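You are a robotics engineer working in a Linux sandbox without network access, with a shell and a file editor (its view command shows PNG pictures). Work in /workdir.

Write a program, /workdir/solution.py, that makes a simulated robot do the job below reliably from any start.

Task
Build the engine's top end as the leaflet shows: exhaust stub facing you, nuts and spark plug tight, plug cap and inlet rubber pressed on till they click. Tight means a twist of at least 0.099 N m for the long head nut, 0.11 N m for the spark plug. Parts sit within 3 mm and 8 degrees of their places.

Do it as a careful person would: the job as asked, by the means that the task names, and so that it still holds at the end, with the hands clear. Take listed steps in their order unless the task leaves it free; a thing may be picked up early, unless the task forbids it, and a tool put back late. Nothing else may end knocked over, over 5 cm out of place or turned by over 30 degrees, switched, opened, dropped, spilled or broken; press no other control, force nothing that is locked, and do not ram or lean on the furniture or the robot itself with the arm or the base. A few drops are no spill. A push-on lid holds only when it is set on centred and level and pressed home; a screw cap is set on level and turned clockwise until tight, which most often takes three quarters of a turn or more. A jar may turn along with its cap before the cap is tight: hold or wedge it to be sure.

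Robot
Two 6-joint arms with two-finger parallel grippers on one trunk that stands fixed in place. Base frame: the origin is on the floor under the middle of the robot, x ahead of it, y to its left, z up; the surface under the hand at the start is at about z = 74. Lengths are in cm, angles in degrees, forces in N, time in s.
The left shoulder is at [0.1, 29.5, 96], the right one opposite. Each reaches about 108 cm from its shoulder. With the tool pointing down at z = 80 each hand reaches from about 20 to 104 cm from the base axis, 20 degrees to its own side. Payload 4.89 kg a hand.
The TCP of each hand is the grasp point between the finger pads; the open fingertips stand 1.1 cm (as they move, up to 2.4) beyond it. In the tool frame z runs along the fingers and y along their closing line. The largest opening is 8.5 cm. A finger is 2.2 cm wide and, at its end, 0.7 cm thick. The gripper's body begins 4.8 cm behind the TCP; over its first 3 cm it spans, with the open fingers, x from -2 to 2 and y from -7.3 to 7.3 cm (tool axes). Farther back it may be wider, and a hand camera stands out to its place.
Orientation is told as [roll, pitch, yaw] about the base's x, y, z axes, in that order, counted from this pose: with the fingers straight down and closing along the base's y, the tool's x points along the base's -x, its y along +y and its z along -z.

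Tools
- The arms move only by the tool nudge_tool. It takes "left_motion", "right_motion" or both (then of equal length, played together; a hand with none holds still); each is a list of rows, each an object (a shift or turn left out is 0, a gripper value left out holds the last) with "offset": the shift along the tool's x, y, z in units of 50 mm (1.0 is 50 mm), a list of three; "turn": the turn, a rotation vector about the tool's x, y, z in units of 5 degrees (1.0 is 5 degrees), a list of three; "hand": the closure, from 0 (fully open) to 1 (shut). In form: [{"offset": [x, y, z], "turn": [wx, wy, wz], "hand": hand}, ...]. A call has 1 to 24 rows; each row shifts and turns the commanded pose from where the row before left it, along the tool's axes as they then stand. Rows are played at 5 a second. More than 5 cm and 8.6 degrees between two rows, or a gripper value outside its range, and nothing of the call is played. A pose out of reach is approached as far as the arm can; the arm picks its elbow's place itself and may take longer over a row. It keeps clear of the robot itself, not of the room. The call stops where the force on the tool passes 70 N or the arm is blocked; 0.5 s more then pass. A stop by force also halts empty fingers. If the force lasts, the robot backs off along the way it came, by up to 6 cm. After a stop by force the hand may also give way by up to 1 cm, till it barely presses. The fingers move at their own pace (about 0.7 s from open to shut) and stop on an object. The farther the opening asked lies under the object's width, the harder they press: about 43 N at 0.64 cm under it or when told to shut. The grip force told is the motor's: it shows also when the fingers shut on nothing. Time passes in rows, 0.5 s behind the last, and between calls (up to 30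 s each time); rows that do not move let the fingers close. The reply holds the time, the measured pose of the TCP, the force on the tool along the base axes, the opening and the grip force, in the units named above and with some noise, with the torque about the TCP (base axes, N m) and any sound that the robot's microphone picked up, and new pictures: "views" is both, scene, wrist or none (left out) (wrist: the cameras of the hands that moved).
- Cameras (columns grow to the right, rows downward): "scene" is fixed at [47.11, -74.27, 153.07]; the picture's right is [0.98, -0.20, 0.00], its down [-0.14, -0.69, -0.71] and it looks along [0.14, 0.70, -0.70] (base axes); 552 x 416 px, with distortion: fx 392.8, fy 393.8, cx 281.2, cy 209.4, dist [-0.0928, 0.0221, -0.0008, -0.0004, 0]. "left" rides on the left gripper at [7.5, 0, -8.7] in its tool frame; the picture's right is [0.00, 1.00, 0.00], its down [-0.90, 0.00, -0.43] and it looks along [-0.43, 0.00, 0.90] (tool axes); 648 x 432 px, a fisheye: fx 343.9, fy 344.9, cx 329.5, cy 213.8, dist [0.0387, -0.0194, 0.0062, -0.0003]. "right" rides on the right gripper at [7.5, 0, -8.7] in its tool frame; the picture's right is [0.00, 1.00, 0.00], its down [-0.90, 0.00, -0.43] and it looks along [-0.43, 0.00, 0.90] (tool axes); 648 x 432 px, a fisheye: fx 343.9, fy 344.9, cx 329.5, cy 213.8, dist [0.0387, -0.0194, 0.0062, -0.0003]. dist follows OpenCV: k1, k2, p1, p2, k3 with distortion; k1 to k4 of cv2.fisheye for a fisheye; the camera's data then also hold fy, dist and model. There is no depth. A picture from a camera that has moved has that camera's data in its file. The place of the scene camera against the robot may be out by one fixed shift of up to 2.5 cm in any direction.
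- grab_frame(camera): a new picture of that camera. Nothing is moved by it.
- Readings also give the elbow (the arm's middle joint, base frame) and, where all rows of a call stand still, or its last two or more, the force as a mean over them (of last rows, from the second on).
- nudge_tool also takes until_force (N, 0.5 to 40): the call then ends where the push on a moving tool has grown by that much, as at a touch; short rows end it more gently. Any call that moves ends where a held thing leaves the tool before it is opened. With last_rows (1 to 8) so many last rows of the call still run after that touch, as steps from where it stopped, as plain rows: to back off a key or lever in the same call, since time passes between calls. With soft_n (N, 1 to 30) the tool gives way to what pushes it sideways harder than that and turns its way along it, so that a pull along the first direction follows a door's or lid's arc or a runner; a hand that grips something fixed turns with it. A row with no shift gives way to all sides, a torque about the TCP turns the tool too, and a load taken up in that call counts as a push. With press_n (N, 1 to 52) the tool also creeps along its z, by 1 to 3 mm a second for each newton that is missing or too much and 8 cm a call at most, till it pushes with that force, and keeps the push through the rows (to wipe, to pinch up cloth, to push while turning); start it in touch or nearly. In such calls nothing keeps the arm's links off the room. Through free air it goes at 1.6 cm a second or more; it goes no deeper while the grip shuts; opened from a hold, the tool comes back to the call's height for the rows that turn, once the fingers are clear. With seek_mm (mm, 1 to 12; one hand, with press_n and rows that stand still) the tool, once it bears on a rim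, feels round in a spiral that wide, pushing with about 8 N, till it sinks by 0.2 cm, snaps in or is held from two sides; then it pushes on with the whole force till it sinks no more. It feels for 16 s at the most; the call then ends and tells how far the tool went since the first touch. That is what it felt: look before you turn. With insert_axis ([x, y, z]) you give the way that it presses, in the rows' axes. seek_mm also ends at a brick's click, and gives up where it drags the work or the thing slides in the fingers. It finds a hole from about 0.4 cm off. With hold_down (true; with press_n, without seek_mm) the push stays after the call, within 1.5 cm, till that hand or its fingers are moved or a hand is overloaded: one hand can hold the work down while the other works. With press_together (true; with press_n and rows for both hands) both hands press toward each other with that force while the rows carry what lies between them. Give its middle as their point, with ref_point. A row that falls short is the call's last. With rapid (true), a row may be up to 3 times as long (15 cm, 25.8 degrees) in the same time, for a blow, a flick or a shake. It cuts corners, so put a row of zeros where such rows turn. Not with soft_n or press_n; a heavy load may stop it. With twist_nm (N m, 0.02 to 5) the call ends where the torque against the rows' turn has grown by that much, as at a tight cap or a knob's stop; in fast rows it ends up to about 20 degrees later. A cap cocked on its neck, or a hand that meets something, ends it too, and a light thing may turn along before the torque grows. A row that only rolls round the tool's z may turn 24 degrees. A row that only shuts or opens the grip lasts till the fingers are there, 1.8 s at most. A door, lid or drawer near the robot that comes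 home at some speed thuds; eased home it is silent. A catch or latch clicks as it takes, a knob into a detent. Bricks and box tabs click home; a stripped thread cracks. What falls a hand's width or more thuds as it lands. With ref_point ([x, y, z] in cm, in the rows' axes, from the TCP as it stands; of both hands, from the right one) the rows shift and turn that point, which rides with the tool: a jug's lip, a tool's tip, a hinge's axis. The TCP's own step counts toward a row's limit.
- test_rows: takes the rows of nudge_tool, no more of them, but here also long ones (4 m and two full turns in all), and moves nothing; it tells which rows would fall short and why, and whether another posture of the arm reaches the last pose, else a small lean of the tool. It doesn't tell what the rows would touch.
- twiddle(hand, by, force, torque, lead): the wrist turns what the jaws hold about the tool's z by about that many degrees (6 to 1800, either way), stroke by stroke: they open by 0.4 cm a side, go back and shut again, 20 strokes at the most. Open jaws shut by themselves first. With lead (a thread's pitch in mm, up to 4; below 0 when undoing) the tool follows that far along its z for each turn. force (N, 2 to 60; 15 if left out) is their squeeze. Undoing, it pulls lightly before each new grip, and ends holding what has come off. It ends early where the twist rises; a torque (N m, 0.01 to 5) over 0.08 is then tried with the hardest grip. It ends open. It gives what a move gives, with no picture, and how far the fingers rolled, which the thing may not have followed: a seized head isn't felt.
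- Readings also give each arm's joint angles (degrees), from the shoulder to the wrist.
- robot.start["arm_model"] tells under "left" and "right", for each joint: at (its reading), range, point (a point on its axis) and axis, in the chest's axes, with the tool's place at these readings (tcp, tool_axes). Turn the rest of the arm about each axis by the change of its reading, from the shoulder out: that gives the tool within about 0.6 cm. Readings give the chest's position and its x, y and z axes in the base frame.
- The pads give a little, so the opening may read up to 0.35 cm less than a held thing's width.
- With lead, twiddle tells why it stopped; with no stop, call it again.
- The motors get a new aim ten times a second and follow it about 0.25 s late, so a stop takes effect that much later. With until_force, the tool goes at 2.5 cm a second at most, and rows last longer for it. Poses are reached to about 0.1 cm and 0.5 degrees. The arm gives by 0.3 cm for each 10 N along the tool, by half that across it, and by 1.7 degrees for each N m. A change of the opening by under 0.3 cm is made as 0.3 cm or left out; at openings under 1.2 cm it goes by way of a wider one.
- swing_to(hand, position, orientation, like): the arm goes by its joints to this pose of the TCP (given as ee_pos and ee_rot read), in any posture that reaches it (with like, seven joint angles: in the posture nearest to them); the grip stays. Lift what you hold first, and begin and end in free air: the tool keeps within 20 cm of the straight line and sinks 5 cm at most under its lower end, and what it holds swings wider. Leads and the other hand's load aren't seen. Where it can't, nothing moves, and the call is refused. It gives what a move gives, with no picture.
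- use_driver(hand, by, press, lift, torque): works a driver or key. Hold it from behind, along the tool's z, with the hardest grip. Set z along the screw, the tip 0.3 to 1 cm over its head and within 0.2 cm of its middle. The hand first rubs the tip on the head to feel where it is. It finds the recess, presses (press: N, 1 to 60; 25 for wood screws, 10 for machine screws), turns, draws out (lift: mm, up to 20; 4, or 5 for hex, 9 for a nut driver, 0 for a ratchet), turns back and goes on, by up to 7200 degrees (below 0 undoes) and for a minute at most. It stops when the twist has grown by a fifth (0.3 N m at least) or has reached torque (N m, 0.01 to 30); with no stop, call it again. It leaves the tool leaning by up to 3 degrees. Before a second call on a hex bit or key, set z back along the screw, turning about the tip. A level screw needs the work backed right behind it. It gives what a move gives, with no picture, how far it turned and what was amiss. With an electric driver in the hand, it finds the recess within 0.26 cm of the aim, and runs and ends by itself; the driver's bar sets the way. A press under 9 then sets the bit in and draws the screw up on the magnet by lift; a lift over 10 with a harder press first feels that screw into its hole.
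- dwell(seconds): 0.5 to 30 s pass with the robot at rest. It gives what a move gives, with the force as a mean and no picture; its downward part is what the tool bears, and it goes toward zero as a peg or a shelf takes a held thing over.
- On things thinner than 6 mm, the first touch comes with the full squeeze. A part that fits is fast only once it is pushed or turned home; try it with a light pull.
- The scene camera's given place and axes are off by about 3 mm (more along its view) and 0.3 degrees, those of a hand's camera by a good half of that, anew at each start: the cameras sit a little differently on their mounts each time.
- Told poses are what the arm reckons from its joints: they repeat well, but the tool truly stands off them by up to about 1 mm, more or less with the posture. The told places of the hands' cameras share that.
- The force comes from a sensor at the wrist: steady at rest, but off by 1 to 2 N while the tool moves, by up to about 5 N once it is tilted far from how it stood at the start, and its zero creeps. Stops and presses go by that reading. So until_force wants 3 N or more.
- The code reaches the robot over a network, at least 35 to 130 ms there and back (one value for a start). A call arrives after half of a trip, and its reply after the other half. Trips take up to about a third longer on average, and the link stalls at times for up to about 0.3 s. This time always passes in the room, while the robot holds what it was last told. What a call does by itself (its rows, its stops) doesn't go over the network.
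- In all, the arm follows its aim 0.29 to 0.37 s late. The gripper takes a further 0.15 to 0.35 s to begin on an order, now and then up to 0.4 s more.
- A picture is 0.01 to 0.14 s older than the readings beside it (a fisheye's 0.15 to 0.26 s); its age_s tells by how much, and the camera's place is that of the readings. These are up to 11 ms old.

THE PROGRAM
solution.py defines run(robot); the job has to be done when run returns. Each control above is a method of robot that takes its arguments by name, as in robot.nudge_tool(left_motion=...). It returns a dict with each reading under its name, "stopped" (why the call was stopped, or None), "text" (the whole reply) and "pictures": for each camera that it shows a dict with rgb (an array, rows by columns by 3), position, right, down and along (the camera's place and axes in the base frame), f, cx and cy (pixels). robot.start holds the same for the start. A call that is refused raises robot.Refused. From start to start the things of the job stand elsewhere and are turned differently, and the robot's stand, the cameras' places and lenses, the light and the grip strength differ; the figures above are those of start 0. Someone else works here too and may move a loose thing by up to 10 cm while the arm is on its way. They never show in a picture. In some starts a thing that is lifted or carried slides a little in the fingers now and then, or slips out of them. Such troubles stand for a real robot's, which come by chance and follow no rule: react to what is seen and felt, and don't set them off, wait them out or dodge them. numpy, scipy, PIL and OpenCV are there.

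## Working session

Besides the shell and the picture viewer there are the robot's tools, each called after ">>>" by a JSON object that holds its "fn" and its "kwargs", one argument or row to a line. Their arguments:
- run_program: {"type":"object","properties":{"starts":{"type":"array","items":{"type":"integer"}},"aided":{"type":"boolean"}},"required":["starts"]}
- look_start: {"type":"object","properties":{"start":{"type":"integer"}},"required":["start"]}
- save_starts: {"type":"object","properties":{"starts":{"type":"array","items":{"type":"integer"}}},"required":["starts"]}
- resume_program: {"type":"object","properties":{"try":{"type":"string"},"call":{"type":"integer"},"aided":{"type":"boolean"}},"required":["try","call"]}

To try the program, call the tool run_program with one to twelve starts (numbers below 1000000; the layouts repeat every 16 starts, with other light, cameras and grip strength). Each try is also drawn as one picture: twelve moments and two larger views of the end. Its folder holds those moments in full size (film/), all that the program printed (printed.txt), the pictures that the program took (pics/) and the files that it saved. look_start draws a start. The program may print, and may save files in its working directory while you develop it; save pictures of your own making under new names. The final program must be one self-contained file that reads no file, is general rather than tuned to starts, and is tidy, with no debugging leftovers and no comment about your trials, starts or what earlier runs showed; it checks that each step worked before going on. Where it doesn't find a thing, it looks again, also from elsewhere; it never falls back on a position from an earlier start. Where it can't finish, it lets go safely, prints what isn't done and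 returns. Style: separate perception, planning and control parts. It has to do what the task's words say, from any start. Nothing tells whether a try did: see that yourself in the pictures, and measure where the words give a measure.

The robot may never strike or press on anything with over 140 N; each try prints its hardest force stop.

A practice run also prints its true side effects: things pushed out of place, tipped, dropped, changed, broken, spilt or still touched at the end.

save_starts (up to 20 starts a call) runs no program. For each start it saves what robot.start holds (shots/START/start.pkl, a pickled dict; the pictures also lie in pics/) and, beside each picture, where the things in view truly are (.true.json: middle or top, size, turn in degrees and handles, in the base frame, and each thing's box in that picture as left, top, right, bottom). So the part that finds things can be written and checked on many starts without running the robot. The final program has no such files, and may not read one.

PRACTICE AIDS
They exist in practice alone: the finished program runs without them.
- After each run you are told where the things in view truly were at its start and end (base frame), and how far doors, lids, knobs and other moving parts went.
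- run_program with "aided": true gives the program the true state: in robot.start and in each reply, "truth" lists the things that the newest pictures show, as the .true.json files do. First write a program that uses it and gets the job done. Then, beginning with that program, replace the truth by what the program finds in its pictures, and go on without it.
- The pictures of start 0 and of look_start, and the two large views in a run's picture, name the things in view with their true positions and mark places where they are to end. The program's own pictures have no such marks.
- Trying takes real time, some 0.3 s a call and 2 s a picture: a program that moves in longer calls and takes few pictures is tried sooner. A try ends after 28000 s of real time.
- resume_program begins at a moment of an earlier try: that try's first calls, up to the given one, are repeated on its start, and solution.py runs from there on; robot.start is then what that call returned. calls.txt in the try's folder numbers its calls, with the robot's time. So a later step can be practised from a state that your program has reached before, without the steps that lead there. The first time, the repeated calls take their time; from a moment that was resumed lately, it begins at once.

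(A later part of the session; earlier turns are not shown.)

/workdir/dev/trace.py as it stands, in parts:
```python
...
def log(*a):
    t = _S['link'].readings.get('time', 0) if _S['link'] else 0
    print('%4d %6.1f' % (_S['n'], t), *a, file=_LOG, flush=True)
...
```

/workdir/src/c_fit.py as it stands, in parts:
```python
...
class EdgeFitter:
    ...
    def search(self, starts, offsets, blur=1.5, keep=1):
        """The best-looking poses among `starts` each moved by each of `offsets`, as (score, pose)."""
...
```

```bash
cd /workdir && cat src/h_job.py; cat dev/trace.py
```

```text
# ======================================================================================
# Control: handling one part
# ======================================================================================

class Handler:
    """Takes parts up, sets them on the crankcase and puts them down."""

    def __init__(self, crew):
        self.crew, self.world = crew, crew.world
        self.failures = []

    def come_to(self, arm, tool, back, slack=0.35):
        """Brings the open fingers from above down to a pose; draws back if they meet something."""
        way = way_out(tool, back)
        arm.settle(moved(way[2], 1.2 * back))
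        for _ in range(2):
            if not arm.slide(way[2], tool, step=0.35, until_force=5)['stopped'] or gap(arm.tool, tool)[0] < slack:
                return
        self.failures.append(tool)
        arm.slide(*way[2:])
        raise Setback('the fingers met something on their way down')

    def pick(self, arm, thing, grips):
        """Takes a thing in the first of the grips that the hand can get to, and lifts it."""
        kind, grips = thing.kind, [grip for grip in grips if grip.opening == grips[0].opening]
        grip = grips[self.crew.travel(arm, (way_out(grip.tool, grip.back)[-1] for grip in grips), grips[0].opening)]
        fit = fit_again(thing, arm.look(), self.world)
        if fit.support < 0.55 * thing.support:
            raise Setback(f'the {kind.name} has moved')
        seen = fit.pose @ inverse(thing.pose)
        grip = replace(grip, part=seen @ grip.part, tool=seen @ grip.tool)
        self.come_to(arm, grip.tool, grip.back)
        if not kind.radius and thing.middle[2] - self.world.floor(thing.middle) < 0.3:
            arm.slide(moved(arm.aim, -0.3 * Z), step=0.05, until_force=3)
        arm.set_width(HANDLES[kind].squeeze * (0.85 if grip.span else 1))
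        arm.wait()
        if not arm.grips(grip.width * (0.85 if grip.span else 1), grip.span):
            self.failures.append(grip.tool)
            arm.set_width(grip.opening)
            arm.slide(*way_out(grip.tool, grip.back)[2:])
            raise Setback(f'the fingers missed the {kind.name}')
        self.world.things.remove(thing)
        arm.load = Load(kind, grip, moved(grip.hold, apply(inverse(arm.tool), grip.tool[:3, 3]) * [1, 0, 1]), arm.width)
        arm.slide(*way_out(arm.aim, grip.back)[1:])
        if not grip.span:
            self.check_hold(arm, arm.look())

    def check_hold(self, arm, view):
        """Finds how the part lies in the fingers now."""
        load = arm.load
        if not arm.grips(load.width):
            raise Setback(f'the {load.kind.name} slipped out')
        load.hold = fit_held(load.kind, view, load.hold).pose

    def aim_at(self, arm, place):
        """Brings the held part right above its place; gives the setting and the crankcase as seen from there."""
        load = arm.load
        for _ in range(3):
            settings = settings_for(self.crew.planners(arm), place, self.world.engine, load.hold, load.width, arm.joints)
            hovers = (setting.tool(self.world.engine, place.entry + HOVER, load.hold) for setting in settings)
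            setting = settings[self.crew.travel(arm, hovers)]
            view, planned = arm.look(), load.hold
            self.check_hold(arm, view)
            engine = fit_engine([view], self.world, [(load.kind.shape, view.tool @ load.hold)]).pose
            distance, angle = gap(planned, load.hold)
            if distance < 0.3 and angle < 4:
                arm.settle(setting.tool(engine, place.entry + 0.3, load.hold))
                return setting, engine
        raise Setback(f'the {load.kind.name} keeps sliding in the fingers')

    def lower(self, arm, place, engine):
        """Lowers the held part along its guide, feeling for the way where it catches."""
        def height():
            return (inverse(engine) @ arm.tool @ arm.load.hold)[2, 3]
        caught = None
        for _ in range(8):
            entering = height() > place.entry - 0.5
            goal = max(place.release, place.entry - 0.8) if entering else place.release
            reply = arm.slide(moved(arm.aim, (goal - height()) * Z), step=0.15 if entering else 0.4, until_force=4 if entering else 6)
            if reply['stopped'] and height() > place.release + place.slack:
                if caught is not None and caught - height() < 0.15:
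                    arm.press(8, 4, seek_mm=3)
                caught = height()
            if not arm.grips(arm.load.width):
                raise Setback(f'the {place.kind.name} slipped out')
            if height() < place.release + place.slack:
                return
        arm.slide(moved(arm.aim, (place.entry + HOVER - height()) * Z), step=0.5)
        raise Setback(f'the {place.kind.name} does not go on')

    def let_go(self, arm, opening, back):
        arm.set_width(opening)
        arm.load = None
        arm.slide(moved(arm.aim, 5 * back), step=1.0)

    def put_down(self, arm, grips):
        """Sets the held part down in the first of these grips that the hand can get to; gives the thing."""
        grip = grips[self.crew.travel(arm, (way_out(grip.tool, grip.back)[-1] for grip in grips))]
        way = way_out(grip.tool, grip.back)
        arm.slide(way[3])
        arm.slide(way[2], moved(grip.tool, -0.1 * Z), step=0.25, until_force=4)
        thing = Thing(arm.load.kind, grip.part)
        self.let_go(arm, grip.opening, grip.back)
        self.world.things.append(thing)
        return thing

    def free_places(self, arm):
        """Grips in which the held part could be set down on the bare table, within easy reach."""
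        load, shoulder = arm.load, arm.kinematics.points[0]
        handy = shoulder + 65 * unit((arm.tool[:3, 3] - shoulder) * [1, 1, 0])
        spots = free_spots(self.world, handy, np.ptp(load.kind.shape.box, axis=0).max() / 2)[:30:6]
        floor = float(self.world.floor(apply(load.grip.part, (0, 0, load.kind.height / 2))))
        return clear_grips(self.crew.planners(arm), [grip for spot in spots for grip in grips_at(spot, load.grip, floor)], arm.joints)


# ======================================================================================
# Control: pressing and screwing a part home
# ======================================================================================

class Fastener:
    """Presses and screws home the parts that sit in their places."""

    def __init__(self, crew, handler):
        self.crew, self.world, self.handler = crew, crew.world, handler

    def best_arm(self, plan):
        """The arm for which `plan` gives the cheapest options, and those options."""
        plans = [(options[0].cost, arm.side, arm, options) for arm in self.crew.arms for options in [plan(arm)] if options]
        if not plans:
            raise Setback('neither hand gets to the part')
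        return min(plans)[2:]

    def come_to(self, arm, options, tool_of, opening, slack=0.35):
        """Brings the fingers to the first option that they can get to; gives it and the shift seen from there."""
        ways = (way_out(tool_of(option), option.back)[-1] for option in options)
        option = options[self.crew.travel(arm, ways, opening)]
        seen = fit_engine([arm.look()], self.world).pose @ inverse(self.world.engine)
        self.handler.come_to(arm, seen @ tool_of(option), option.back, slack)
        return option, seen

    def press_till_click(self, arm, forces):
        """Presses down, harder each time; tells whether something clicked."""
        clicks = self.crew.link.clicks
        for force in forces:
            if self.crew.link.clicks == clicks:
                arm.press(force)
        return self.crew.link.clicks > clicks

    def press_on_top(self, thing):
        """Presses on a part's top with the fingertips until it clicks."""
        arm, pushes = self.best_arm(lambda arm: pushes_for(self.crew.planners(arm, [thing]), thing, arm.joints))
        self.come_to(arm, pushes, lambda push: push.tool, pushes[0].opening, slack=2.0)
        clicks = self.crew.link.clicks
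        arm.slide(moved(arm.aim, -2.0 * Z), step=0.2, until_force=4)
        clicked = self.crew.link.clicks > clicks or self.press_till_click(arm, (15, 30, 52))
        arm.slide(moved(arm.aim, 5 * Z))
        if not clicked:
            raise Setback(f'the {thing.kind.name} does not click')

    def press_dowel(self, thing):
        """Takes a dowel by the end that stands out of the deck and presses it into its seat."""
        grips = shunning(seated_grips(thing), self.handler.failures)
        arm, grips = self.best_arm(lambda arm: clear_grips(self.crew.planners(arm, [thing]), grips, arm.joints))
        grips = [grip for grip in grips if grip.opening == grips[0].opening]
        grip, _ = self.come_to(arm, grips, lambda grip: grip.tool, grips[0].opening)
        arm.set_width(0)
        gripped = arm.grips(grip.width)
        if gripped:
            self.press_till_click(arm, (15, 40))
        self.handler.let_go(arm, grip.opening, grip.back)
        if not gripped:
            raise Setback('the dowel is not at the deck')

    def screw(self, thing):
        """Turns a part down its thread, stroke by stroke, until it is tight."""
        thread = THREADS[thing.kind]
        arm, strokes = self.best_arm(lambda arm: strokes_for(self.crew.planners(arm, [thing]), thing.pose, thread, arm.joints))
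        stroke, seen = self.come_to(arm, strokes, lambda stroke: stroke.tool(0), thread.opening)
        try:
            Spanner(arm, replace(stroke, axis=seen @ stroke.axis), thread).turn_until_tight()
        finally:
            self.handler.let_go(arm, thread.opening, Z)


class Spanner:
    """Uses the fingers as a spanner on a part's flats."""

    TIGHT = 0.16  # N m, well above what the job asks
    MOST_TURNS = 10

    def __init__(self, arm, stroke, thread):
        self.arm, self.stroke, self.thread = arm, stroke, thread
        self.shut, self.open = {'hand': 1.0}, {'hand': arm.closure(thread.opening)}

    def swing(self, degrees, pace=24.0):
        """Rows that take the tool round the part; only an upright tool may go fast."""
        count = math.ceil(abs(degrees) / (pace if self.stroke.upright else min(pace, 8.3)))
        return [self.arm.row(self.stroke.tool(0), self.stroke.tool(degrees / max(count, 1)))] * count

    def go_back(self):
        arm = self.arm
        arm.play([self.open] + self.swing(-self.stroke.angle_of(arm.aim)))
        arm.trim()
        arm.slide(self.stroke.tool(0))

    def twist(self):
        return self.arm.twist(self.stroke.axis[:3, 3])

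    def turn_until_tight(self):
        arm, sweep = self.arm, self.stroke.sweep
        self.start_thread()
        for _ in range(round(self.MOST_TURNS * 360 / (2 * sweep))):
            rows = [self.shut] + self.swing(sweep, self.thread.pace) + [self.open] + self.swing(-sweep)
            if arm.play(2 * rows, twist_nm=0.1)['stopped']:
                self.go_back()
                if self.tighten():
                    return
                self.go_back()
        raise Setback('the thread does not take hold')

    def start_thread(self):
        """A first slow stroke that bears lightly on the part."""
        arm = self.arm
        arm.set_width(0)
        if not arm.grips(1.08 * self.thread.flats):
            raise Setback('the fingers missed the flats')
        arm.play(arm.rows([moved(arm.aim, -0.1 * Z)]) + self.swing(self.stroke.sweep, 8.0), twist_nm=0.1)
        self.go_back()

    def tighten(self):
        """Turns on in small steps, over one flat at the most; tells whether the part bore the full twist."""
        arm, slack, twists = self.arm, self.twist(), []
        arm.set_width(0)
        for _ in range(17):
            arm.play(self.swing(4))
            twists.append(self.twist() - slack)
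            if len(twists) > 1 and np.mean(twists[-2:]) > self.TIGHT:
                return True
            if len(twists) > 3 and max(twists) < 0.04 and arm.width < self.thread.flats + 0.04:
                break
        return False


# ======================================================================================
# The job
# ======================================================================================

class Job:
    """Goes through the leaflet's steps."""

    def __init__(self, robot):
        self.world = World(TABLE)
        self.crew = Crew(Link(robot), self.world)
        self.scout = Scout(self.crew)
        self.handler = Handler(self.crew)
        self.fastener = Fastener(self.crew, self.handler)
        self.steps = list(LEAFLET_STEPS)

    def run(self):
        try:
            self.scout.begin()
            self.build()
            print('The top end is built.')
        except Setback as setback:
            print(f'Stopped: {setback}. Not done: {", ".join(place.kind.name for place in self.steps)}.')
        for arm in self.crew.arms:
            with contextlib.suppress(Setback):
                self.crew.park(arm)

    def build(self):
        while self.steps:
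            self.install(self.steps[0])
            self.steps.pop(0)

    def install(self, place):
        kind, clicks = place.kind, self.crew.link.clicks
        thing = self.persist(8, lambda: self.set_on(self.fetch(place), place))
        if kind in (RUBBER, CAP) and self.crew.link.clicks == clicks:
            self.persist(3, lambda: self.fastener.press_on_top(thing))
        if kind is DOWEL:
            self.persist(3, lambda: self.fastener.press_dowel(thing))
        if kind in THREADS:
            self.persist(3, lambda: self.fastener.screw(thing))

    def persist(self, attempts, step):
        """Tries a step until it works, with empty hands each time."""
        for left in reversed(range(attempts)):
            try:
                return step()
            except Setback as setback:
                self.free_hands()
                if not left:
                    raise
                print(f'Trying again: {setback}.')

    def free_hands(self):
        """Puts back what a hand holds; a part that has slipped out is looked for below the hand."""
        for arm in self.crew.arms:
            load = arm.load
            if load and arm.grips(load.width):
                self.handler.put_down(arm, [load.grip])
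            elif load:
                arm.load = None
                below = apply(arm.tool @ load.hold, (0, 0, 0))
                self.world.things.append(Thing(load.kind, pose((*below[:2], self.world.floor(below)))))
                arm.slide(moved(arm.aim, 3 * Z))

    def plan(self, thing, place, moving=True):
        """The better arm for a thing, its grips, and whether they bring the thing straight to its place."""
        floor, failures = float(self.world.floor(thing.middle)), self.handler.failures

        def clear(grips):
            return {arm: clear_grips(self.crew.planners(arm, [thing]), shunning(grips, failures), arm.joints) for arm in self.crew.arms}
        fitting = clear(grips_of(thing, floor))
        plans = {arm: direct_grips(self.crew.planners(arm, [thing]), grips, place, self.world.engine, arm.joints)
                 for arm, grips in fitting.items()}
        direct = any(plans.values())
        if not direct and moving and thing.kind.radius:
            plans = clear(list(moving_grips(thing, floor)))
        arm = min(plans, key=lambda arm: (plans[arm][0].cost if plans[arm] else np.inf,
                                          flat_distance(arm.kinematics.points[0], thing.middle)))
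        return arm, plans[arm], direct

    def fetch(self, place):
        """Takes up a part for this place, after moving it if it lies awkwardly; gives the arm that holds it."""
        thing = self.scout.candidates(place.kind)[0]
        for _ in range(3):
            thing = self.scout.close_up(self.plan(thing, place)[0], thing)
            arm, grips, direct = self.plan(thing, place)
            if not grips:
                thing.contrast = 0.0
                raise Setback(f'neither hand gets to the {thing.kind.name}')
            self.handler.pick(arm, thing, grips)
            if direct:
                return arm
            options = self.handler.free_places(arm)
            suited = (grip for grip in options[:24:3] if self.plan(Thing(thing.kind, grip.part), place, False)[2])
            thing = self.handler.put_down(arm, [*itertools.islice(suited, 1), *options])
        raise Setback(f'the {thing.kind.name} can only be held in the wrong way')

    def set_on(self, arm, place):
        """Brings the held part into its place and lets go of it; gives the thing."""
        kind, clicks = place.kind, self.crew.link.clicks
        setting, engine = self.handler.aim_at(arm, place)
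        self.handler.lower(arm, place, engine)
        if kind in (RUBBER, CAP) and self.crew.link.clicks == clicks:
            self.fastener.press_till_click(arm, (8, 15))
        self.handler.let_go(arm, setting.opening, setting.back)
        fit = fit_on_engine(place, setting.frame, [arm.look()], self.world)
        thing = Thing(kind, self.world.engine @ shift(z=place.seat) @ setting.frame, fitted=True)
        self.world.things.append(thing)
        return thing


def run(robot):
    Job(robot).run()


# ---- dev tracing (never part of the final program)
import pickle, time as _time, traceback
np.set_printoptions(precision=2, suppress=True, linewidth=200)
_LOG = open('log.txt', 'w'); _S = {'n': 0, 'views': 0, 'link': None, 'job': None}
def log(*a):
    t = _S['link'].readings.get('time', 0) if _S['link'] else 0
    print('%4d %6.1f' % (_S['n'], t), *a, file=_LOG, flush=True)
def _short(r):
    t = r['text']
    keep = [l for l in t.split('\n') if not any(l.startswith(k) for k in ('left_', 'right_', 'left joints', 'right joints', 'chest', 'time', 'stops'))]
    return ' | '.join(keep).replace("the force on the tool changed by as much as was asked; the commanded pose now lies on the row's line, as far along as the tool got", 'TOUCH')[:260]
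_call = Link.call
def call(self, name, **kw):
    _S['link'] = self; r = _call(self, name, **kw); _S['n'] += 1
    side = 'left' if 'left_motion' in kw else 'right' if 'right_motion' in kw else None
    txt = _short(r) if name != 'grab_frame' else ''
    if side and (len(kw) > 1 or txt or any('hand' in row for row in kw[side + '_motion'])):
        log('   .', side[0], len(kw[side + '_motion']), {k: v for k, v in kw.items() if k not in (side + '_motion', 'insert_axis')} or '', np.array(r[side + '_ee_pos']), 'w', r[side + '_width'], 'g', r[side + '_grasp_force'], 'F', np.array(r[side + '_contact_force']), 'Tz', r[side + '_wrist_torque'][2], txt)
    elif 'heard' in txt: log('   .', name, txt)
    if name == 'grab_frame': _S['pic'] = r['pictures'][kw['camera']]
    return r
Link.call = call
_look = Arm.look
def look(self):
    v = _look(self); _S['views'] += 1; v.n = _S['views']; p = _S['pic']
    d = dict(jpg=cv2.imencode('.png', np.asarray(p['rgb'], np.uint8))[1], f=p['f'], fy=p['fy'], cx=p['cx'], cy=p['cy'], dist=p['dist'], camera=v.camera, tool=v.tool, width=v.width, side=self.side)
    if _S['job']: d['world'] = [(t.kind.name, t.pose, t.fitted) for t in _S['job'].world.things]
    if self.load: d['load'] = self.load.kind.name, self.load.hold
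    with open('views.pkl', 'ab') as f: pickle.dump(d, f)
    return v
Arm.look = look
def _pose(p): return '%s z%s y%.0f' % (p[:3, 3], p[:3, 2], heading(p[:3, 0]))
def _wrap(owner, name, after=None, before=None):
    f = owner[name] if isinstance(owner, dict) else getattr(owner, name)
    def g(*a, **k):
        if before: log(before(*a, **k))
        r = f(*a, **k)
        if after: log(after(r, *a, **k))
        return r
    if isinstance(owner, dict): owner[name] = g
    else: setattr(owner, name, g)
_G = globals()
_wrap(_G, 'detect', lambda r, kind, m, *a: 'detect %s v%s: ' % (kind.name, [v.n for v in m.views][-2:]) + '; '.join('%s c%.2f s%.2f%s' % (t.middle, t.contrast, t.support, ' z%.2f' % t.pose[2, 2] if kind.radius else '') for t in r))
_wrap(_G, 'fit_again', lambda r, t, v, w: 'again v%d s%.2f/%.2f d%s' % (v.n, r.support, t.support, r.pose[:3, 3] - t.pose[:3, 3]))
_wrap(_G, 'fit_held', lambda r, k, v, h: 'held v%d s%.2f n%d d%s a%.1f' % (v.n, r.support, r.count, r.pose[:3, 3] - h[:3, 3], angle_between(r.pose[:3, 2], h[:3, 2])))
_wrap(_G, 'fit_engine', lambda r, vs, w, *a: 'engine v%d s%.2f n%d d%s y%.2f' % (vs[-1].n, r.support, r.count, r.pose[:3, 3] - w.engine[:3, 3], heading(r.pose[:3, 0])))
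_wrap(_G, 'fit_on_engine', lambda r, p, f, vs, w: 'ON v%d %s s%.2f n%d off%s lean%.1f' % (vs[-1].n, p.kind.name, r.support, r.count, r.pose[:3, 3] - (*p.spot, p.seat), angle_between(r.pose[:3, 2], Z)))
_wrap(Job, 'plan', lambda r, j, t, p, *a: 'plan %s %s' % (r[0].side, ('cost %.2f lean %.0f open %.1f direct %s' % (r[1][0].cost, angle_between(r[1][0].tool[:3, 2], -Z), r[1][0].opening, r[2])) if r[1] else 'NONE'))
_wrap(Job, 'install', before=lambda j, p: '==== %s %s' % (p.kind.name, p.spot))
_wrap(Handler, 'aim_at', lambda r, h, arm, p: 'aimed lean %.0f err %s' % (angle_between(arm.tool[:3, 2], -Z), (inverse(r[1]) @ arm.tool @ arm.load.hold)[:3, 3] - (*p.spot, p.entry + .3)))
_wrap(Handler, 'lower', lambda r, h, arm, p, e: 'lowered %s' % ((inverse(e) @ arm.tool @ arm.load.hold)[:3, 3] - (*p.spot, 0)))
_wrap(Handler, 'put_down', lambda r, *a: 'put down ' + _pose(r.pose))
_wrap(Spanner, 'twist', lambda r, s: 'twist %.3f w%.2f' % (r, s.arm.width))
_wrap(Spanner, 'tighten', lambda r, s: 'tightened %s' % r)
for _n in ('press_on_top', 'press_dowel', 'screw'): _wrap(Fastener, _n, lambda r, *a, n=_n: 'done %s %s' % (n, r), lambda *a, n=_n: '-- ' + n)
_follow = Arm.follow
def follow(self, route, target, width=None):
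    try: _follow(self, route, target, width)
    except Setback: log('   route', np.array(route).round(0).tolist(), 'target', _pose(target), 'at', _pose(self.tool), self.joints); raise
Arm.follow = follow
_init = Setback.__init__
def _setback(self, *a): _init(self, *a); log('SETBACK', *a)
Setback.__init__ = _setback
def run(robot):
    t0 = _time.time(); job = _S['job'] = Job(robot)
    try: job.run()
    except Exception: log(traceback.format_exc()); print(traceback.format_exc()[-700:])
    print('calls', _S['n'], 'views', _S['views'], 'real %.0f cpu %.0f' % (_time.time() - t0, _time.process_time()))
```

```bash
cd /workdir && ls runs | tr '\n' ' ' && cat dev/lib.py dev/t_held.py dev/mkresume.py dev/x7.py dev/ed.py; nproc; free -g
```

```text
002_start1 003_start0 004_start0 007_start0 008_start0 009_start0 010_start0 011_start0 012_start0 013_start0 014_start0 015_start0 016_start14 016_start5 017_start1 017_start10 017_start12 017_start16 017_start18 017_start20 017_start23 017_start25 017_start27 017_start3 017_start6 017_start8 018_start0 019_start3 019_start7 020_start7 021_start32 021_start34 021_start35 021_start36 021_start38 021_start39 021_start40 021_start41 021_start42 021_start44 021_start45 021_start47 022_start36 import glob, pickle, sys
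sys.path.insert(0,'/workdir')
for _f in sorted(glob.glob('/workdir/src/*.py')):
    exec(compile(open(_f).read(), _f, 'exec'))
from mont import montage
np.set_printoptions(precision=3,suppress=True,linewidth=170)
def told_axes(p): 
    u,_,vt=np.linalg.svd(np.array([p['right'],p['down'],p['along']]).T); return u@vt
def mkview(p, tcp, w, mount=None):
    R=told_axes(p)@CAMERA_MOUNT[:3,:3].T
    tool=pose(tcp,R)
    return View(p, tool@(CAMERA_MOUNT if mount is None else mount), tool, w)
def startview(s,c,mount=None):
    d=pickle.load(open(f'/workdir/shots/{s}/start.pkl','rb'))
    return mkview(d['pictures'][c], d[c+'_ee_pos'], d[c+'_width'], mount)
def overlay(view, pts_list, zoom=4, pad=15, gamma=1.0, centre=None, half=None, flip=True):
    """pts_list: list of world point arrays"""
    uvs=[view.project(p) for p in pts_list]
    allp=np.vstack(uvs) if uvs else None
    if centre is None:
        lo=np.maximum(allp.min(0)-pad,0).astype(int); hi=np.minimum(allp.max(0)+pad,view.size).astype(int)
    else:
        c=view.project(np.array(centre,float)) if len(centre)==3 else np.array(centre)
        lo=np.maximum(c-half,0).astype(int); hi=np.minimum(c+half,view.size).astype(int)
    if (hi-lo).min()<2: return np.zeros((10,10,3),np.uint8)
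    im=((view.rgb[lo[1]:hi[1],lo[0]:hi[0],::-1]/255)**gamma*255).astype(np.uint8)
    im=cv2.resize(im,None,fx=zoom,fy=zoom,interpolation=cv2.INTER_CUBIC)
    for uv,col in zip(uvs,itertools.cycle([(0,0,255),(0,255,0),(255,0,255),(255,255,0),(0,255,255)])):
        for q in uv:
            q=((q-lo+0.5)*zoom-0.5)
            if np.abs(q).max()<5000: cv2.circle(im,(int(round(q[0]*4)),int(round(q[1]*4))),4,col,-1,cv2.LINE_AA,2)
    return np.ascontiguousarray(im[::-1,::-1]) if flip else im
def drawfit(f, place, zoom=4, **kw):
    out=[]
    for v in f.views:
        p=f.edges(v,place)[0]
        if len(p): out.append(overlay(v,[apply(v.tool@place if f.riding else place,p)],zoom,**kw))
    return out
def save(ims,cols=2,name='a'):
    cv2.imwrite(f'/workdir/v/{name}.png',montage(ims,cols))
def calib(p,tcp):
    v=mkview(p,tcp,8.53); f=EdgeFitter(open_pad_edges(),[v],riding=True,hand=False)
    g=np.array([[x,y,z] for x in np.arange(-.5,.51,.05) for y in np.arange(-.5,.51,.05) for z in (-.4,-.2,0,.2,.4)])
    r=f.refine(f.search([np.eye(4)],g,1.0)[0][1],[.3,.3,.3,.15,.15,.15],reaches=(3,2,2,1.5),about=CAMERA_MOUNT[:3,3])
    return inverse(r.pose)@CAMERA_MOUNT
def loadviews(path):
    P=pickle.load(open(path,'rb')); M={}
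    for n,p in P.items():
        if p['side'] not in M and p['w']>8.4: M[p['side']]=calib(p,p['tcp'])
    return {n:mkview(p,p['tcp'],p['w'],M[p['side']]) for n,p in P.items()}
def tri(obs,flip=True):
    A=np.zeros((3,3));b=np.zeros(3)
    for v,uv in obs:
        r=v.rays(np.array([647-uv[0],431-uv[1]] if flip else uv,float));M=np.eye(3)-np.outer(r,r);A+=M;b+=M@v.eye
    return np.linalg.solve(A,b)
def ortho(v,frame,half,res=0.02,grid=1.0,gamma=1.0):
    """frame x -> up in image, y -> left"""
    g=np.arange(half,-half,-res); G=np.stack(np.meshgrid(g,g,indexing='ij'),-1); G=np.dstack([G,np.zeros(G.shape[:2])])
    uv=v.project(apply(frame,G)).astype(np.float32)
    im=cv2.remap(v.rgb,uv,None,cv2.INTER_CUBIC)[...,::-1]; im=np.ascontiguousarray(((np.clip(im,0,255)/255)**gamma*255).astype(np.uint8))
    if grid:
        for a in np.arange(-int(half),half,grid):
            for b in np.arange(-int(half),half,grid):
                cv2.circle(im,(int(round((half-b)/res)),int(round((half-a)/res))),2 if (a==0 or b==0) else 1,(0,0,255),-1)
    return im
def fitdims(make,q,views,place,freedom,steps=6,fixed=(),reach=(3,3,2,2,1.5,1.5),**kw):
    q=dict(q); names=[k for k in q if k not in fixed]
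    for it in range(steps):
        sh=make(**q); f=EdgeFitter(sh,views,**kw); r=f.refine(place,freedom,reaches=(reach[it],)*2); place=r.pose
        from scipy.spatial import cKDTree
        alts=[]
        for k in names:
            s2=make(**{**q,k:q[k]+1e-4})
            if len(s2.points)!=len(sh.points): s2=make(**{**q,k:q[k]-1e-4}); alts.append((sh.points-s2.points)/1e-4)
            else: alts.append((s2.points-sh.points)/1e-4)
        tree=cKDTree(sh.points); A=[];D=[];W=[]
        fr=np.maximum(freedom,1e-4)*np.r_[1,1,1,np.radians([1,1,1])]
        for v in views:
            p,n,t=f.edges(v,place)
            if not len(p): continue
            idx=tree.query(p)[1]; w=apply(place,p); uv=v.project(w); d,st=f.match(v,uv,n,t,reach[it])
            S=np.stack([np.sum((v.project(w+1e-3*e)-uv)*n,1)*1e3 for e in (X,Y,Z)],1)
            A.append(np.c_[np.stack([np.sum(S*(a[idx]@place[:3,:3].T),1) for a in alts],1),S,np.cross(w-place[:3,3],S)]);D.append(d);W.append(st**2/(st**2+36))
        A=np.vstack(A);D=np.concatenate(D);W=np.concatenate(W);x=np.zeros(A.shape[1]);pr=np.diag(np.r_[np.full(len(names),4.0),fr**-2.0])
        for _ in range(5):
            w=W/(1+((D-A@x)/(0.4*reach[it]))**2)**2; H=(A.T*w)@A+pr; x=np.linalg.solve(H,(A.T*w)@D)
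        for k,dx in zip(names,x): q[k]+=dx
        x=x[len(names):]; place=pose(place[:3,3]+x[:3],Rotation.from_rotvec(x[3:]).as_matrix()@place[:3,:3])
    sd=np.sqrt(np.diag(np.linalg.inv(H)))
    print(' '.join(f'{k}={q[k]:.3f}({s:.2f})' for k,s in zip(names,sd)),'| at',place[:3,3],'yaw %.2f'%heading(place[:3,0]),'z',place[:3,2],'support %.2f'%r.support)
    return q,place,EdgeFitter(make(**q),views,**kw)
def loadshots(run):
    P=pickle.load(open(f'/workdir/runs/{run}/shots.pkl','rb'))
    return {n:View(p,p['camera'],p['tool'],p['width']) for n,p in P.items()}
def raw(v,flip=True,scale=1.0,crop=None):
    im=v.rgb[...,::-1].astype(np.uint8)
    if crop: im=im[crop[1]:crop[3],crop[0]:crop[2]]
    if flip: im=im[::-1,::-1]
    return cv2.resize(np.ascontiguousarray(im),None,fx=scale,fy=scale,interpolation=cv2.INTER_AREA if scale<1 else cv2.INTER_CUBIC)
import json
SURVEYS={int(p.split('start')[1]):p.split('/')[-1] for p in sorted(glob.glob('/workdir/runs/01[67]_start*'))}
def truth(s):
    T={}
    for f in glob.glob(f'/workdir/shots/{s}/pics/*.true.json'):
        for t in json.load(open(f))['things']: T[(t['name'],tuple(t['centre']))]=t
    return list(T.values())
def survey_views(s):
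    P=pickle.load(open(f'/workdir/runs/{SURVEYS[s]}/shots.pkl','rb')); out=[]
    for side in ('left','right'):
        vs=[View(p,p['camera'],p['tool'],p['width']) for n,p in P.items() if n.startswith(side)]
        m=measure_mount(vs); out+=[View(p,p['tool']@m,p['tool'],p['width']) for n,p in P.items() if n.startswith(side)]
    return out
NAMES={'green base gasket':GREEN,'copper head gasket':COPPER,'cylinder barrel':BARREL,'cylinder head':HEAD,'dowel sleeve':DOWEL,'head washer':WASHER,'long head nut':NUT,'spark plug':PLUG,'red plug cap':CAP,'inlet rubber':RUBBER,'gasket rest':RACK,'leaflet':LEAFLET}
_SV={}
def cached_survey(s):
    if not _SV: _SV.update(pickle.load(open('/workdir/dev/surveys.pkl','rb')))
    return [View(*a) for a in _SV[s][0]], _SV[s][1]
KINDS={k.name:k for k in STOCK}
def runviews(run, want=None):
    """views of a traced run, numbered from 1"""
    out={}; n=0
    with open(glob.glob(f'/workdir/runs/{run}*')[0]+'/views.pkl','rb') as f:
        while True:
            try: d=pickle.load(f)
            except (EOFError,pickle.UnpicklingError): break
            n+=1
            if want is not None and n not in want:
                if n>max(want): break
                continue
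            v=View(dict(d,rgb=cv2.imdecode(d['jpg'],1)),d['camera'],d['tool'],d['width']); v.n=n; v.side=d['side']
            v.world=World(74.0); v.world.things=[Thing(KINDS[k],p,fitted=f_) for k,p,f_ in d.get('world',[])]
            v.load=(KINDS[d['load'][0]],d['load'][1]) if 'load' in d else None
            out[n]=v
    return out
exec(open('/workdir/dev/lib.py').read())
ims=[]
for spec in sys.argv[1:]:
    s,n=spec.split(':'); n=int(n); v=runviews('021_start'+s if len(s)<4 else s,{n})[n]; kind,hold=v.load
    f=EdgeFitter(SQUEEZED_RUBBER if kind is RUBBER else kind.shape,[v],kind.tint,riding=True); r=fit_held(kind,v,hold)
    print(spec,kind.name,'hold',hold[:3,3],hold[:3,2],'tip',fingertip(v.width),'fit',r.pose[:3,3],r.pose[:3,2],round(r.support,2))
    pts=[apply(v.tool@p,f.edges(v,p)[0]) for p in (hold,r.pose)]
    ims.append(overlay(v,pts,int(max(2,min(6,360//(np.ptp(v.project(np.vstack(pts)),axis=0).max()+24)))),pad=12,gamma=0.7))
save(ims,4)
"""mkresume.py RUN VIEW script.py : builds solution.py that goes on from that view's grab_frame call"""
exec(open('/workdir/dev/lib.py').read())
import base64, subprocess
run, n, script = sys.argv[1], int(sys.argv[2]), sys.argv[3]
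folder = glob.glob(f'/workdir/runs/{run}*')[0]; s = int(folder.split('start')[1])
V = runviews(run, set(range(1, n + 1)))
grabs = [l.split()[0] for l in open(folder + '/calls.txt') if 'grab_frame' in l]
st = pickle.load(open(f'/workdir/shots/{s}/start.pkl', 'rb'))
v = V[n]
mounts = {w.side: (inverse(w.tool) @ w.camera).tolist() for w in V.values()}
state = dict(start={k: st[k] for k in ('arm_model', 'chest position', 'chest axes')}, mounts=mounts, side=v.side,
             things=[(t.kind.name, t.pose.tolist(), t.fitted) for t in v.world.things], load=v.load and (v.load[0].name, v.load[1].tolist()))
open('/workdir/dev/_state.py', 'w').write('\nSTATE = %r\n' % json.loads(json.dumps(state, default=lambda a: np.asarray(a).tolist())) + '''
def resumed(robot):
    robot.start.update(STATE['start']); job = _S['job'] = Job(robot); kinds = {k.name: k for k in STOCK}
    job.world.things = [Thing(kinds[k], np.array(p), 0.5, 0.8, f) for k, p, f in STATE['things']]
    for arm in job.crew.arms: arm.mount = np.array(STATE['mounts'][arm.side])
    job.scout.surveys = 1
    for t in job.world.things:
        if t.fitted: job.steps.pop(0)
    return job, job.crew.arms[STATE['side'] == 'right']
def truth(name):
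    return [t for t in _S['truth'] if name in t['name']]
_call2 = Link.call
def call2(self, name, **kw):
    r = _call2(self, name, **kw)
    if r.get('truth'): _S['truth'] = r['truth']['things'] if isinstance(r['truth'], dict) else r['truth']
    return r
Link.call = call2
''')
subprocess.run(['python3', '/workdir/build.py', '/workdir/dev/trace.py', '/workdir/dev/_state.py', script])
print('resume', folder.split('/')[-1], 'call', grabs[n - 1])
def run(robot):
    job, arm = resumed(robot)
    w = job.world; thing = [t for t in w.things if t.fitted and t.kind is DOWEL][0]
    def tell(tag):
        v = arm.look()
        print(tag, arm.tool[:3, 3], 'w', arm.width, 'F', arm.force, [(t.get('centre'), {k: t[k] for k in t if k not in ('name', 'centre', 'box')}) for t in truth('dowel') if t['centre'][2] > 80])
    tell('start')
    grips = clear_grips(job.crew.planners(arm, [thing]), seated_grips(thing), arm.joints)
    grip, seen = job.fastener.come_to(arm, grips, lambda g: g.tool, grips[0].opening)
    tell('down')
    arm.set_width(0); tell('shut')
    for f in (8, 15, 22):
        arm.press(f); tell('p%d' % f)
    r = arm.press(22, 4, seek_mm=2); print(_short(r)); tell('seek')
    arm.press(30); tell('p30')
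    arm.set_width(grip.opening); tell('open')
    arm.slide(moved(arm.aim, 4 * grip.back)); tell('up')
def sub(path, old, new, count=1):
    path='/workdir/src/'+path if '/' not in path else path
    s=open(path).read()
    assert old in s, (path, old[:80])
    open(path,'w').write(s.replace(old,new,count))
def between(path, start, end, new):
    path='/workdir/src/'+path if '/' not in path else path
    s=open(path).read(); a=s.index(start); b=s.index(end,a+1) if end else len(s)
    open(path,'w').write(s[:a]+new+s[b:])
2
               total        used        free      shared  buff/cache   available
Mem:               3           0           3           0           0           3
Swap:              0           0           0
```

```bash
cd /workdir && python3 - <<'E'
import re,glob
for f in sorted(glob.glob('runs/02[1]_*/log.txt')+glob.glob('runs/019_*/log.txt')):
    kind=None
    for l in open(f):
        if '====' in l: kind=l.split('====')[1].split('(')[0].strip()
        m=re.search(r'held v(\d+) s([\d.]+) n(\d+) d\[(.*?)\] a([\d.]+)',l)
        if m:
            d=[float(x) for x in m.group(4).split()]
            if max(map(abs,d))>0.15 or float(m.group(5))>3: print(f.split('/')[1],kind,l.strip())
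E
```

```text
019_start7 dowel 88  205.8 held v23 s0.66 n60 d[-0.33  0.01  0.21] a1.5
019_start7 dowel 91  213.1 held v24 s0.89 n59 d[-0.47 -0.02  0.86] a0.4
019_start7 washer 317  657.6 held v71 s0.91 n70 d[-0.68 -0.01  0.69] a5.3
019_start7 washer 372  766.2 held v83 s0.93 n69 d[ 0.16 -0.01  0.  ] a0.7
019_start7 plug cap 1326 2708.1 held v125 s0.78 n138 d[-0.12 -0.01  0.29] a4.8
021_start32 washer 282  564.7 held v59 s0.85 n70 d[-0.16 -0.    0.53] a4.8
021_start32 spark plug 652 1563.5 held v114 s0.64 n255 d[-0.15 -0.01  0.32] a1.4
021_start34 washer 493 1105.8 held v119 s0.84 n72 d[-0.67  0.01  0.92] a24.0
021_start34 spark plug 801 1917.8 held v159 s0.56 n63 d[-0.09  0.    1.11] a25.2
021_start35 spark plug 610 1474.6 held v111 s0.69 n101 d[-1.06 -0.01  1.08] a0.9
021_start35 spark plug 647 1552.8 held v118 s0.60 n99 d[-1.18 -0.    1.13] a2.7
021_start38 dowel 154  349.7 held v35 s0.84 n59 d[ 0.04 -0.    0.26] a1.0
021_start38 washer 337  716.5 held v70 s0.69 n72 d[-0.91 -0.    1.23] a11.5
021_start38 washer 340  724.2 held v71 s0.40 n68 d[ 0.88  0.   -1.58] a24.2
021_start38 spark plug 742 1765.6 held v131 s0.62 n74 d[-0.96  0.01  1.07] a1.3
021_start39 washer 309  656.5 held v64 s0.79 n70 d[ 0.16 -0.    0.  ] a0.1
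021_start39 head nut 576 1385.8 held v104 s0.86 n102 d[ 0.15  0.01 -0.27] a0.6
021_start40 head 277  555.4 held v59 s0.90 n526 d[0.   0.01 0.41] a0.9
021_start40 head nut 463  971.8 held v99 s0.74 n80 d[ 0.7  -0.    0.84] a23.6
021_start41 washer 273  569.9 held v59 s0.67 n70 d[-0.85  0.01  0.94] a13.5
021_start41 spark plug 735 1752.1 held v132 s0.63 n99 d[-1.24  0.01  0.52] a5.3
021_start41 spark plug 739 1762.9 held v133 s0.49 n77 d[ 1.4   0.   -0.64] a6.9
021_start41 plug cap 801 1920.1 held v141 s0.90 n53 d[-0.44 -0.    0.5 ] a4.9
021_start42 dowel 118  266.6 held v27 s0.72 n64 d[ 0.11 -0.    0.17] a1.0
021_start42 head 257  555.7 held v53 s0.90 n528 d[0.   0.   0.35] a0.2
021_start42 washer 345  749.5 held v72 s0.76 n69 d[-0.19  0.01  0.26] a17.7
021_start44 washer 281  583.8 held v59 s0.77 n70 d[-0.56  0.    0.71] a7.7
021_start44 spark plug 625 1520.8 held v111 s0.58 n52 d[-0.22  0.    1.64] a19.9
021_start45 inlet rubber 49  114.2 held v14 s0.68 n156 d[ 0.26  0.   -0.13] a1.8
021_start45 inlet rubber 52  121.6 held v15 s0.53 n260 d[ 1.21  0.   -0.5 ] a15.1
021_start47 head nut 520 1153.2 held v104 s0.76 n71 d[0.54 0.01 1.23] a24.4
```

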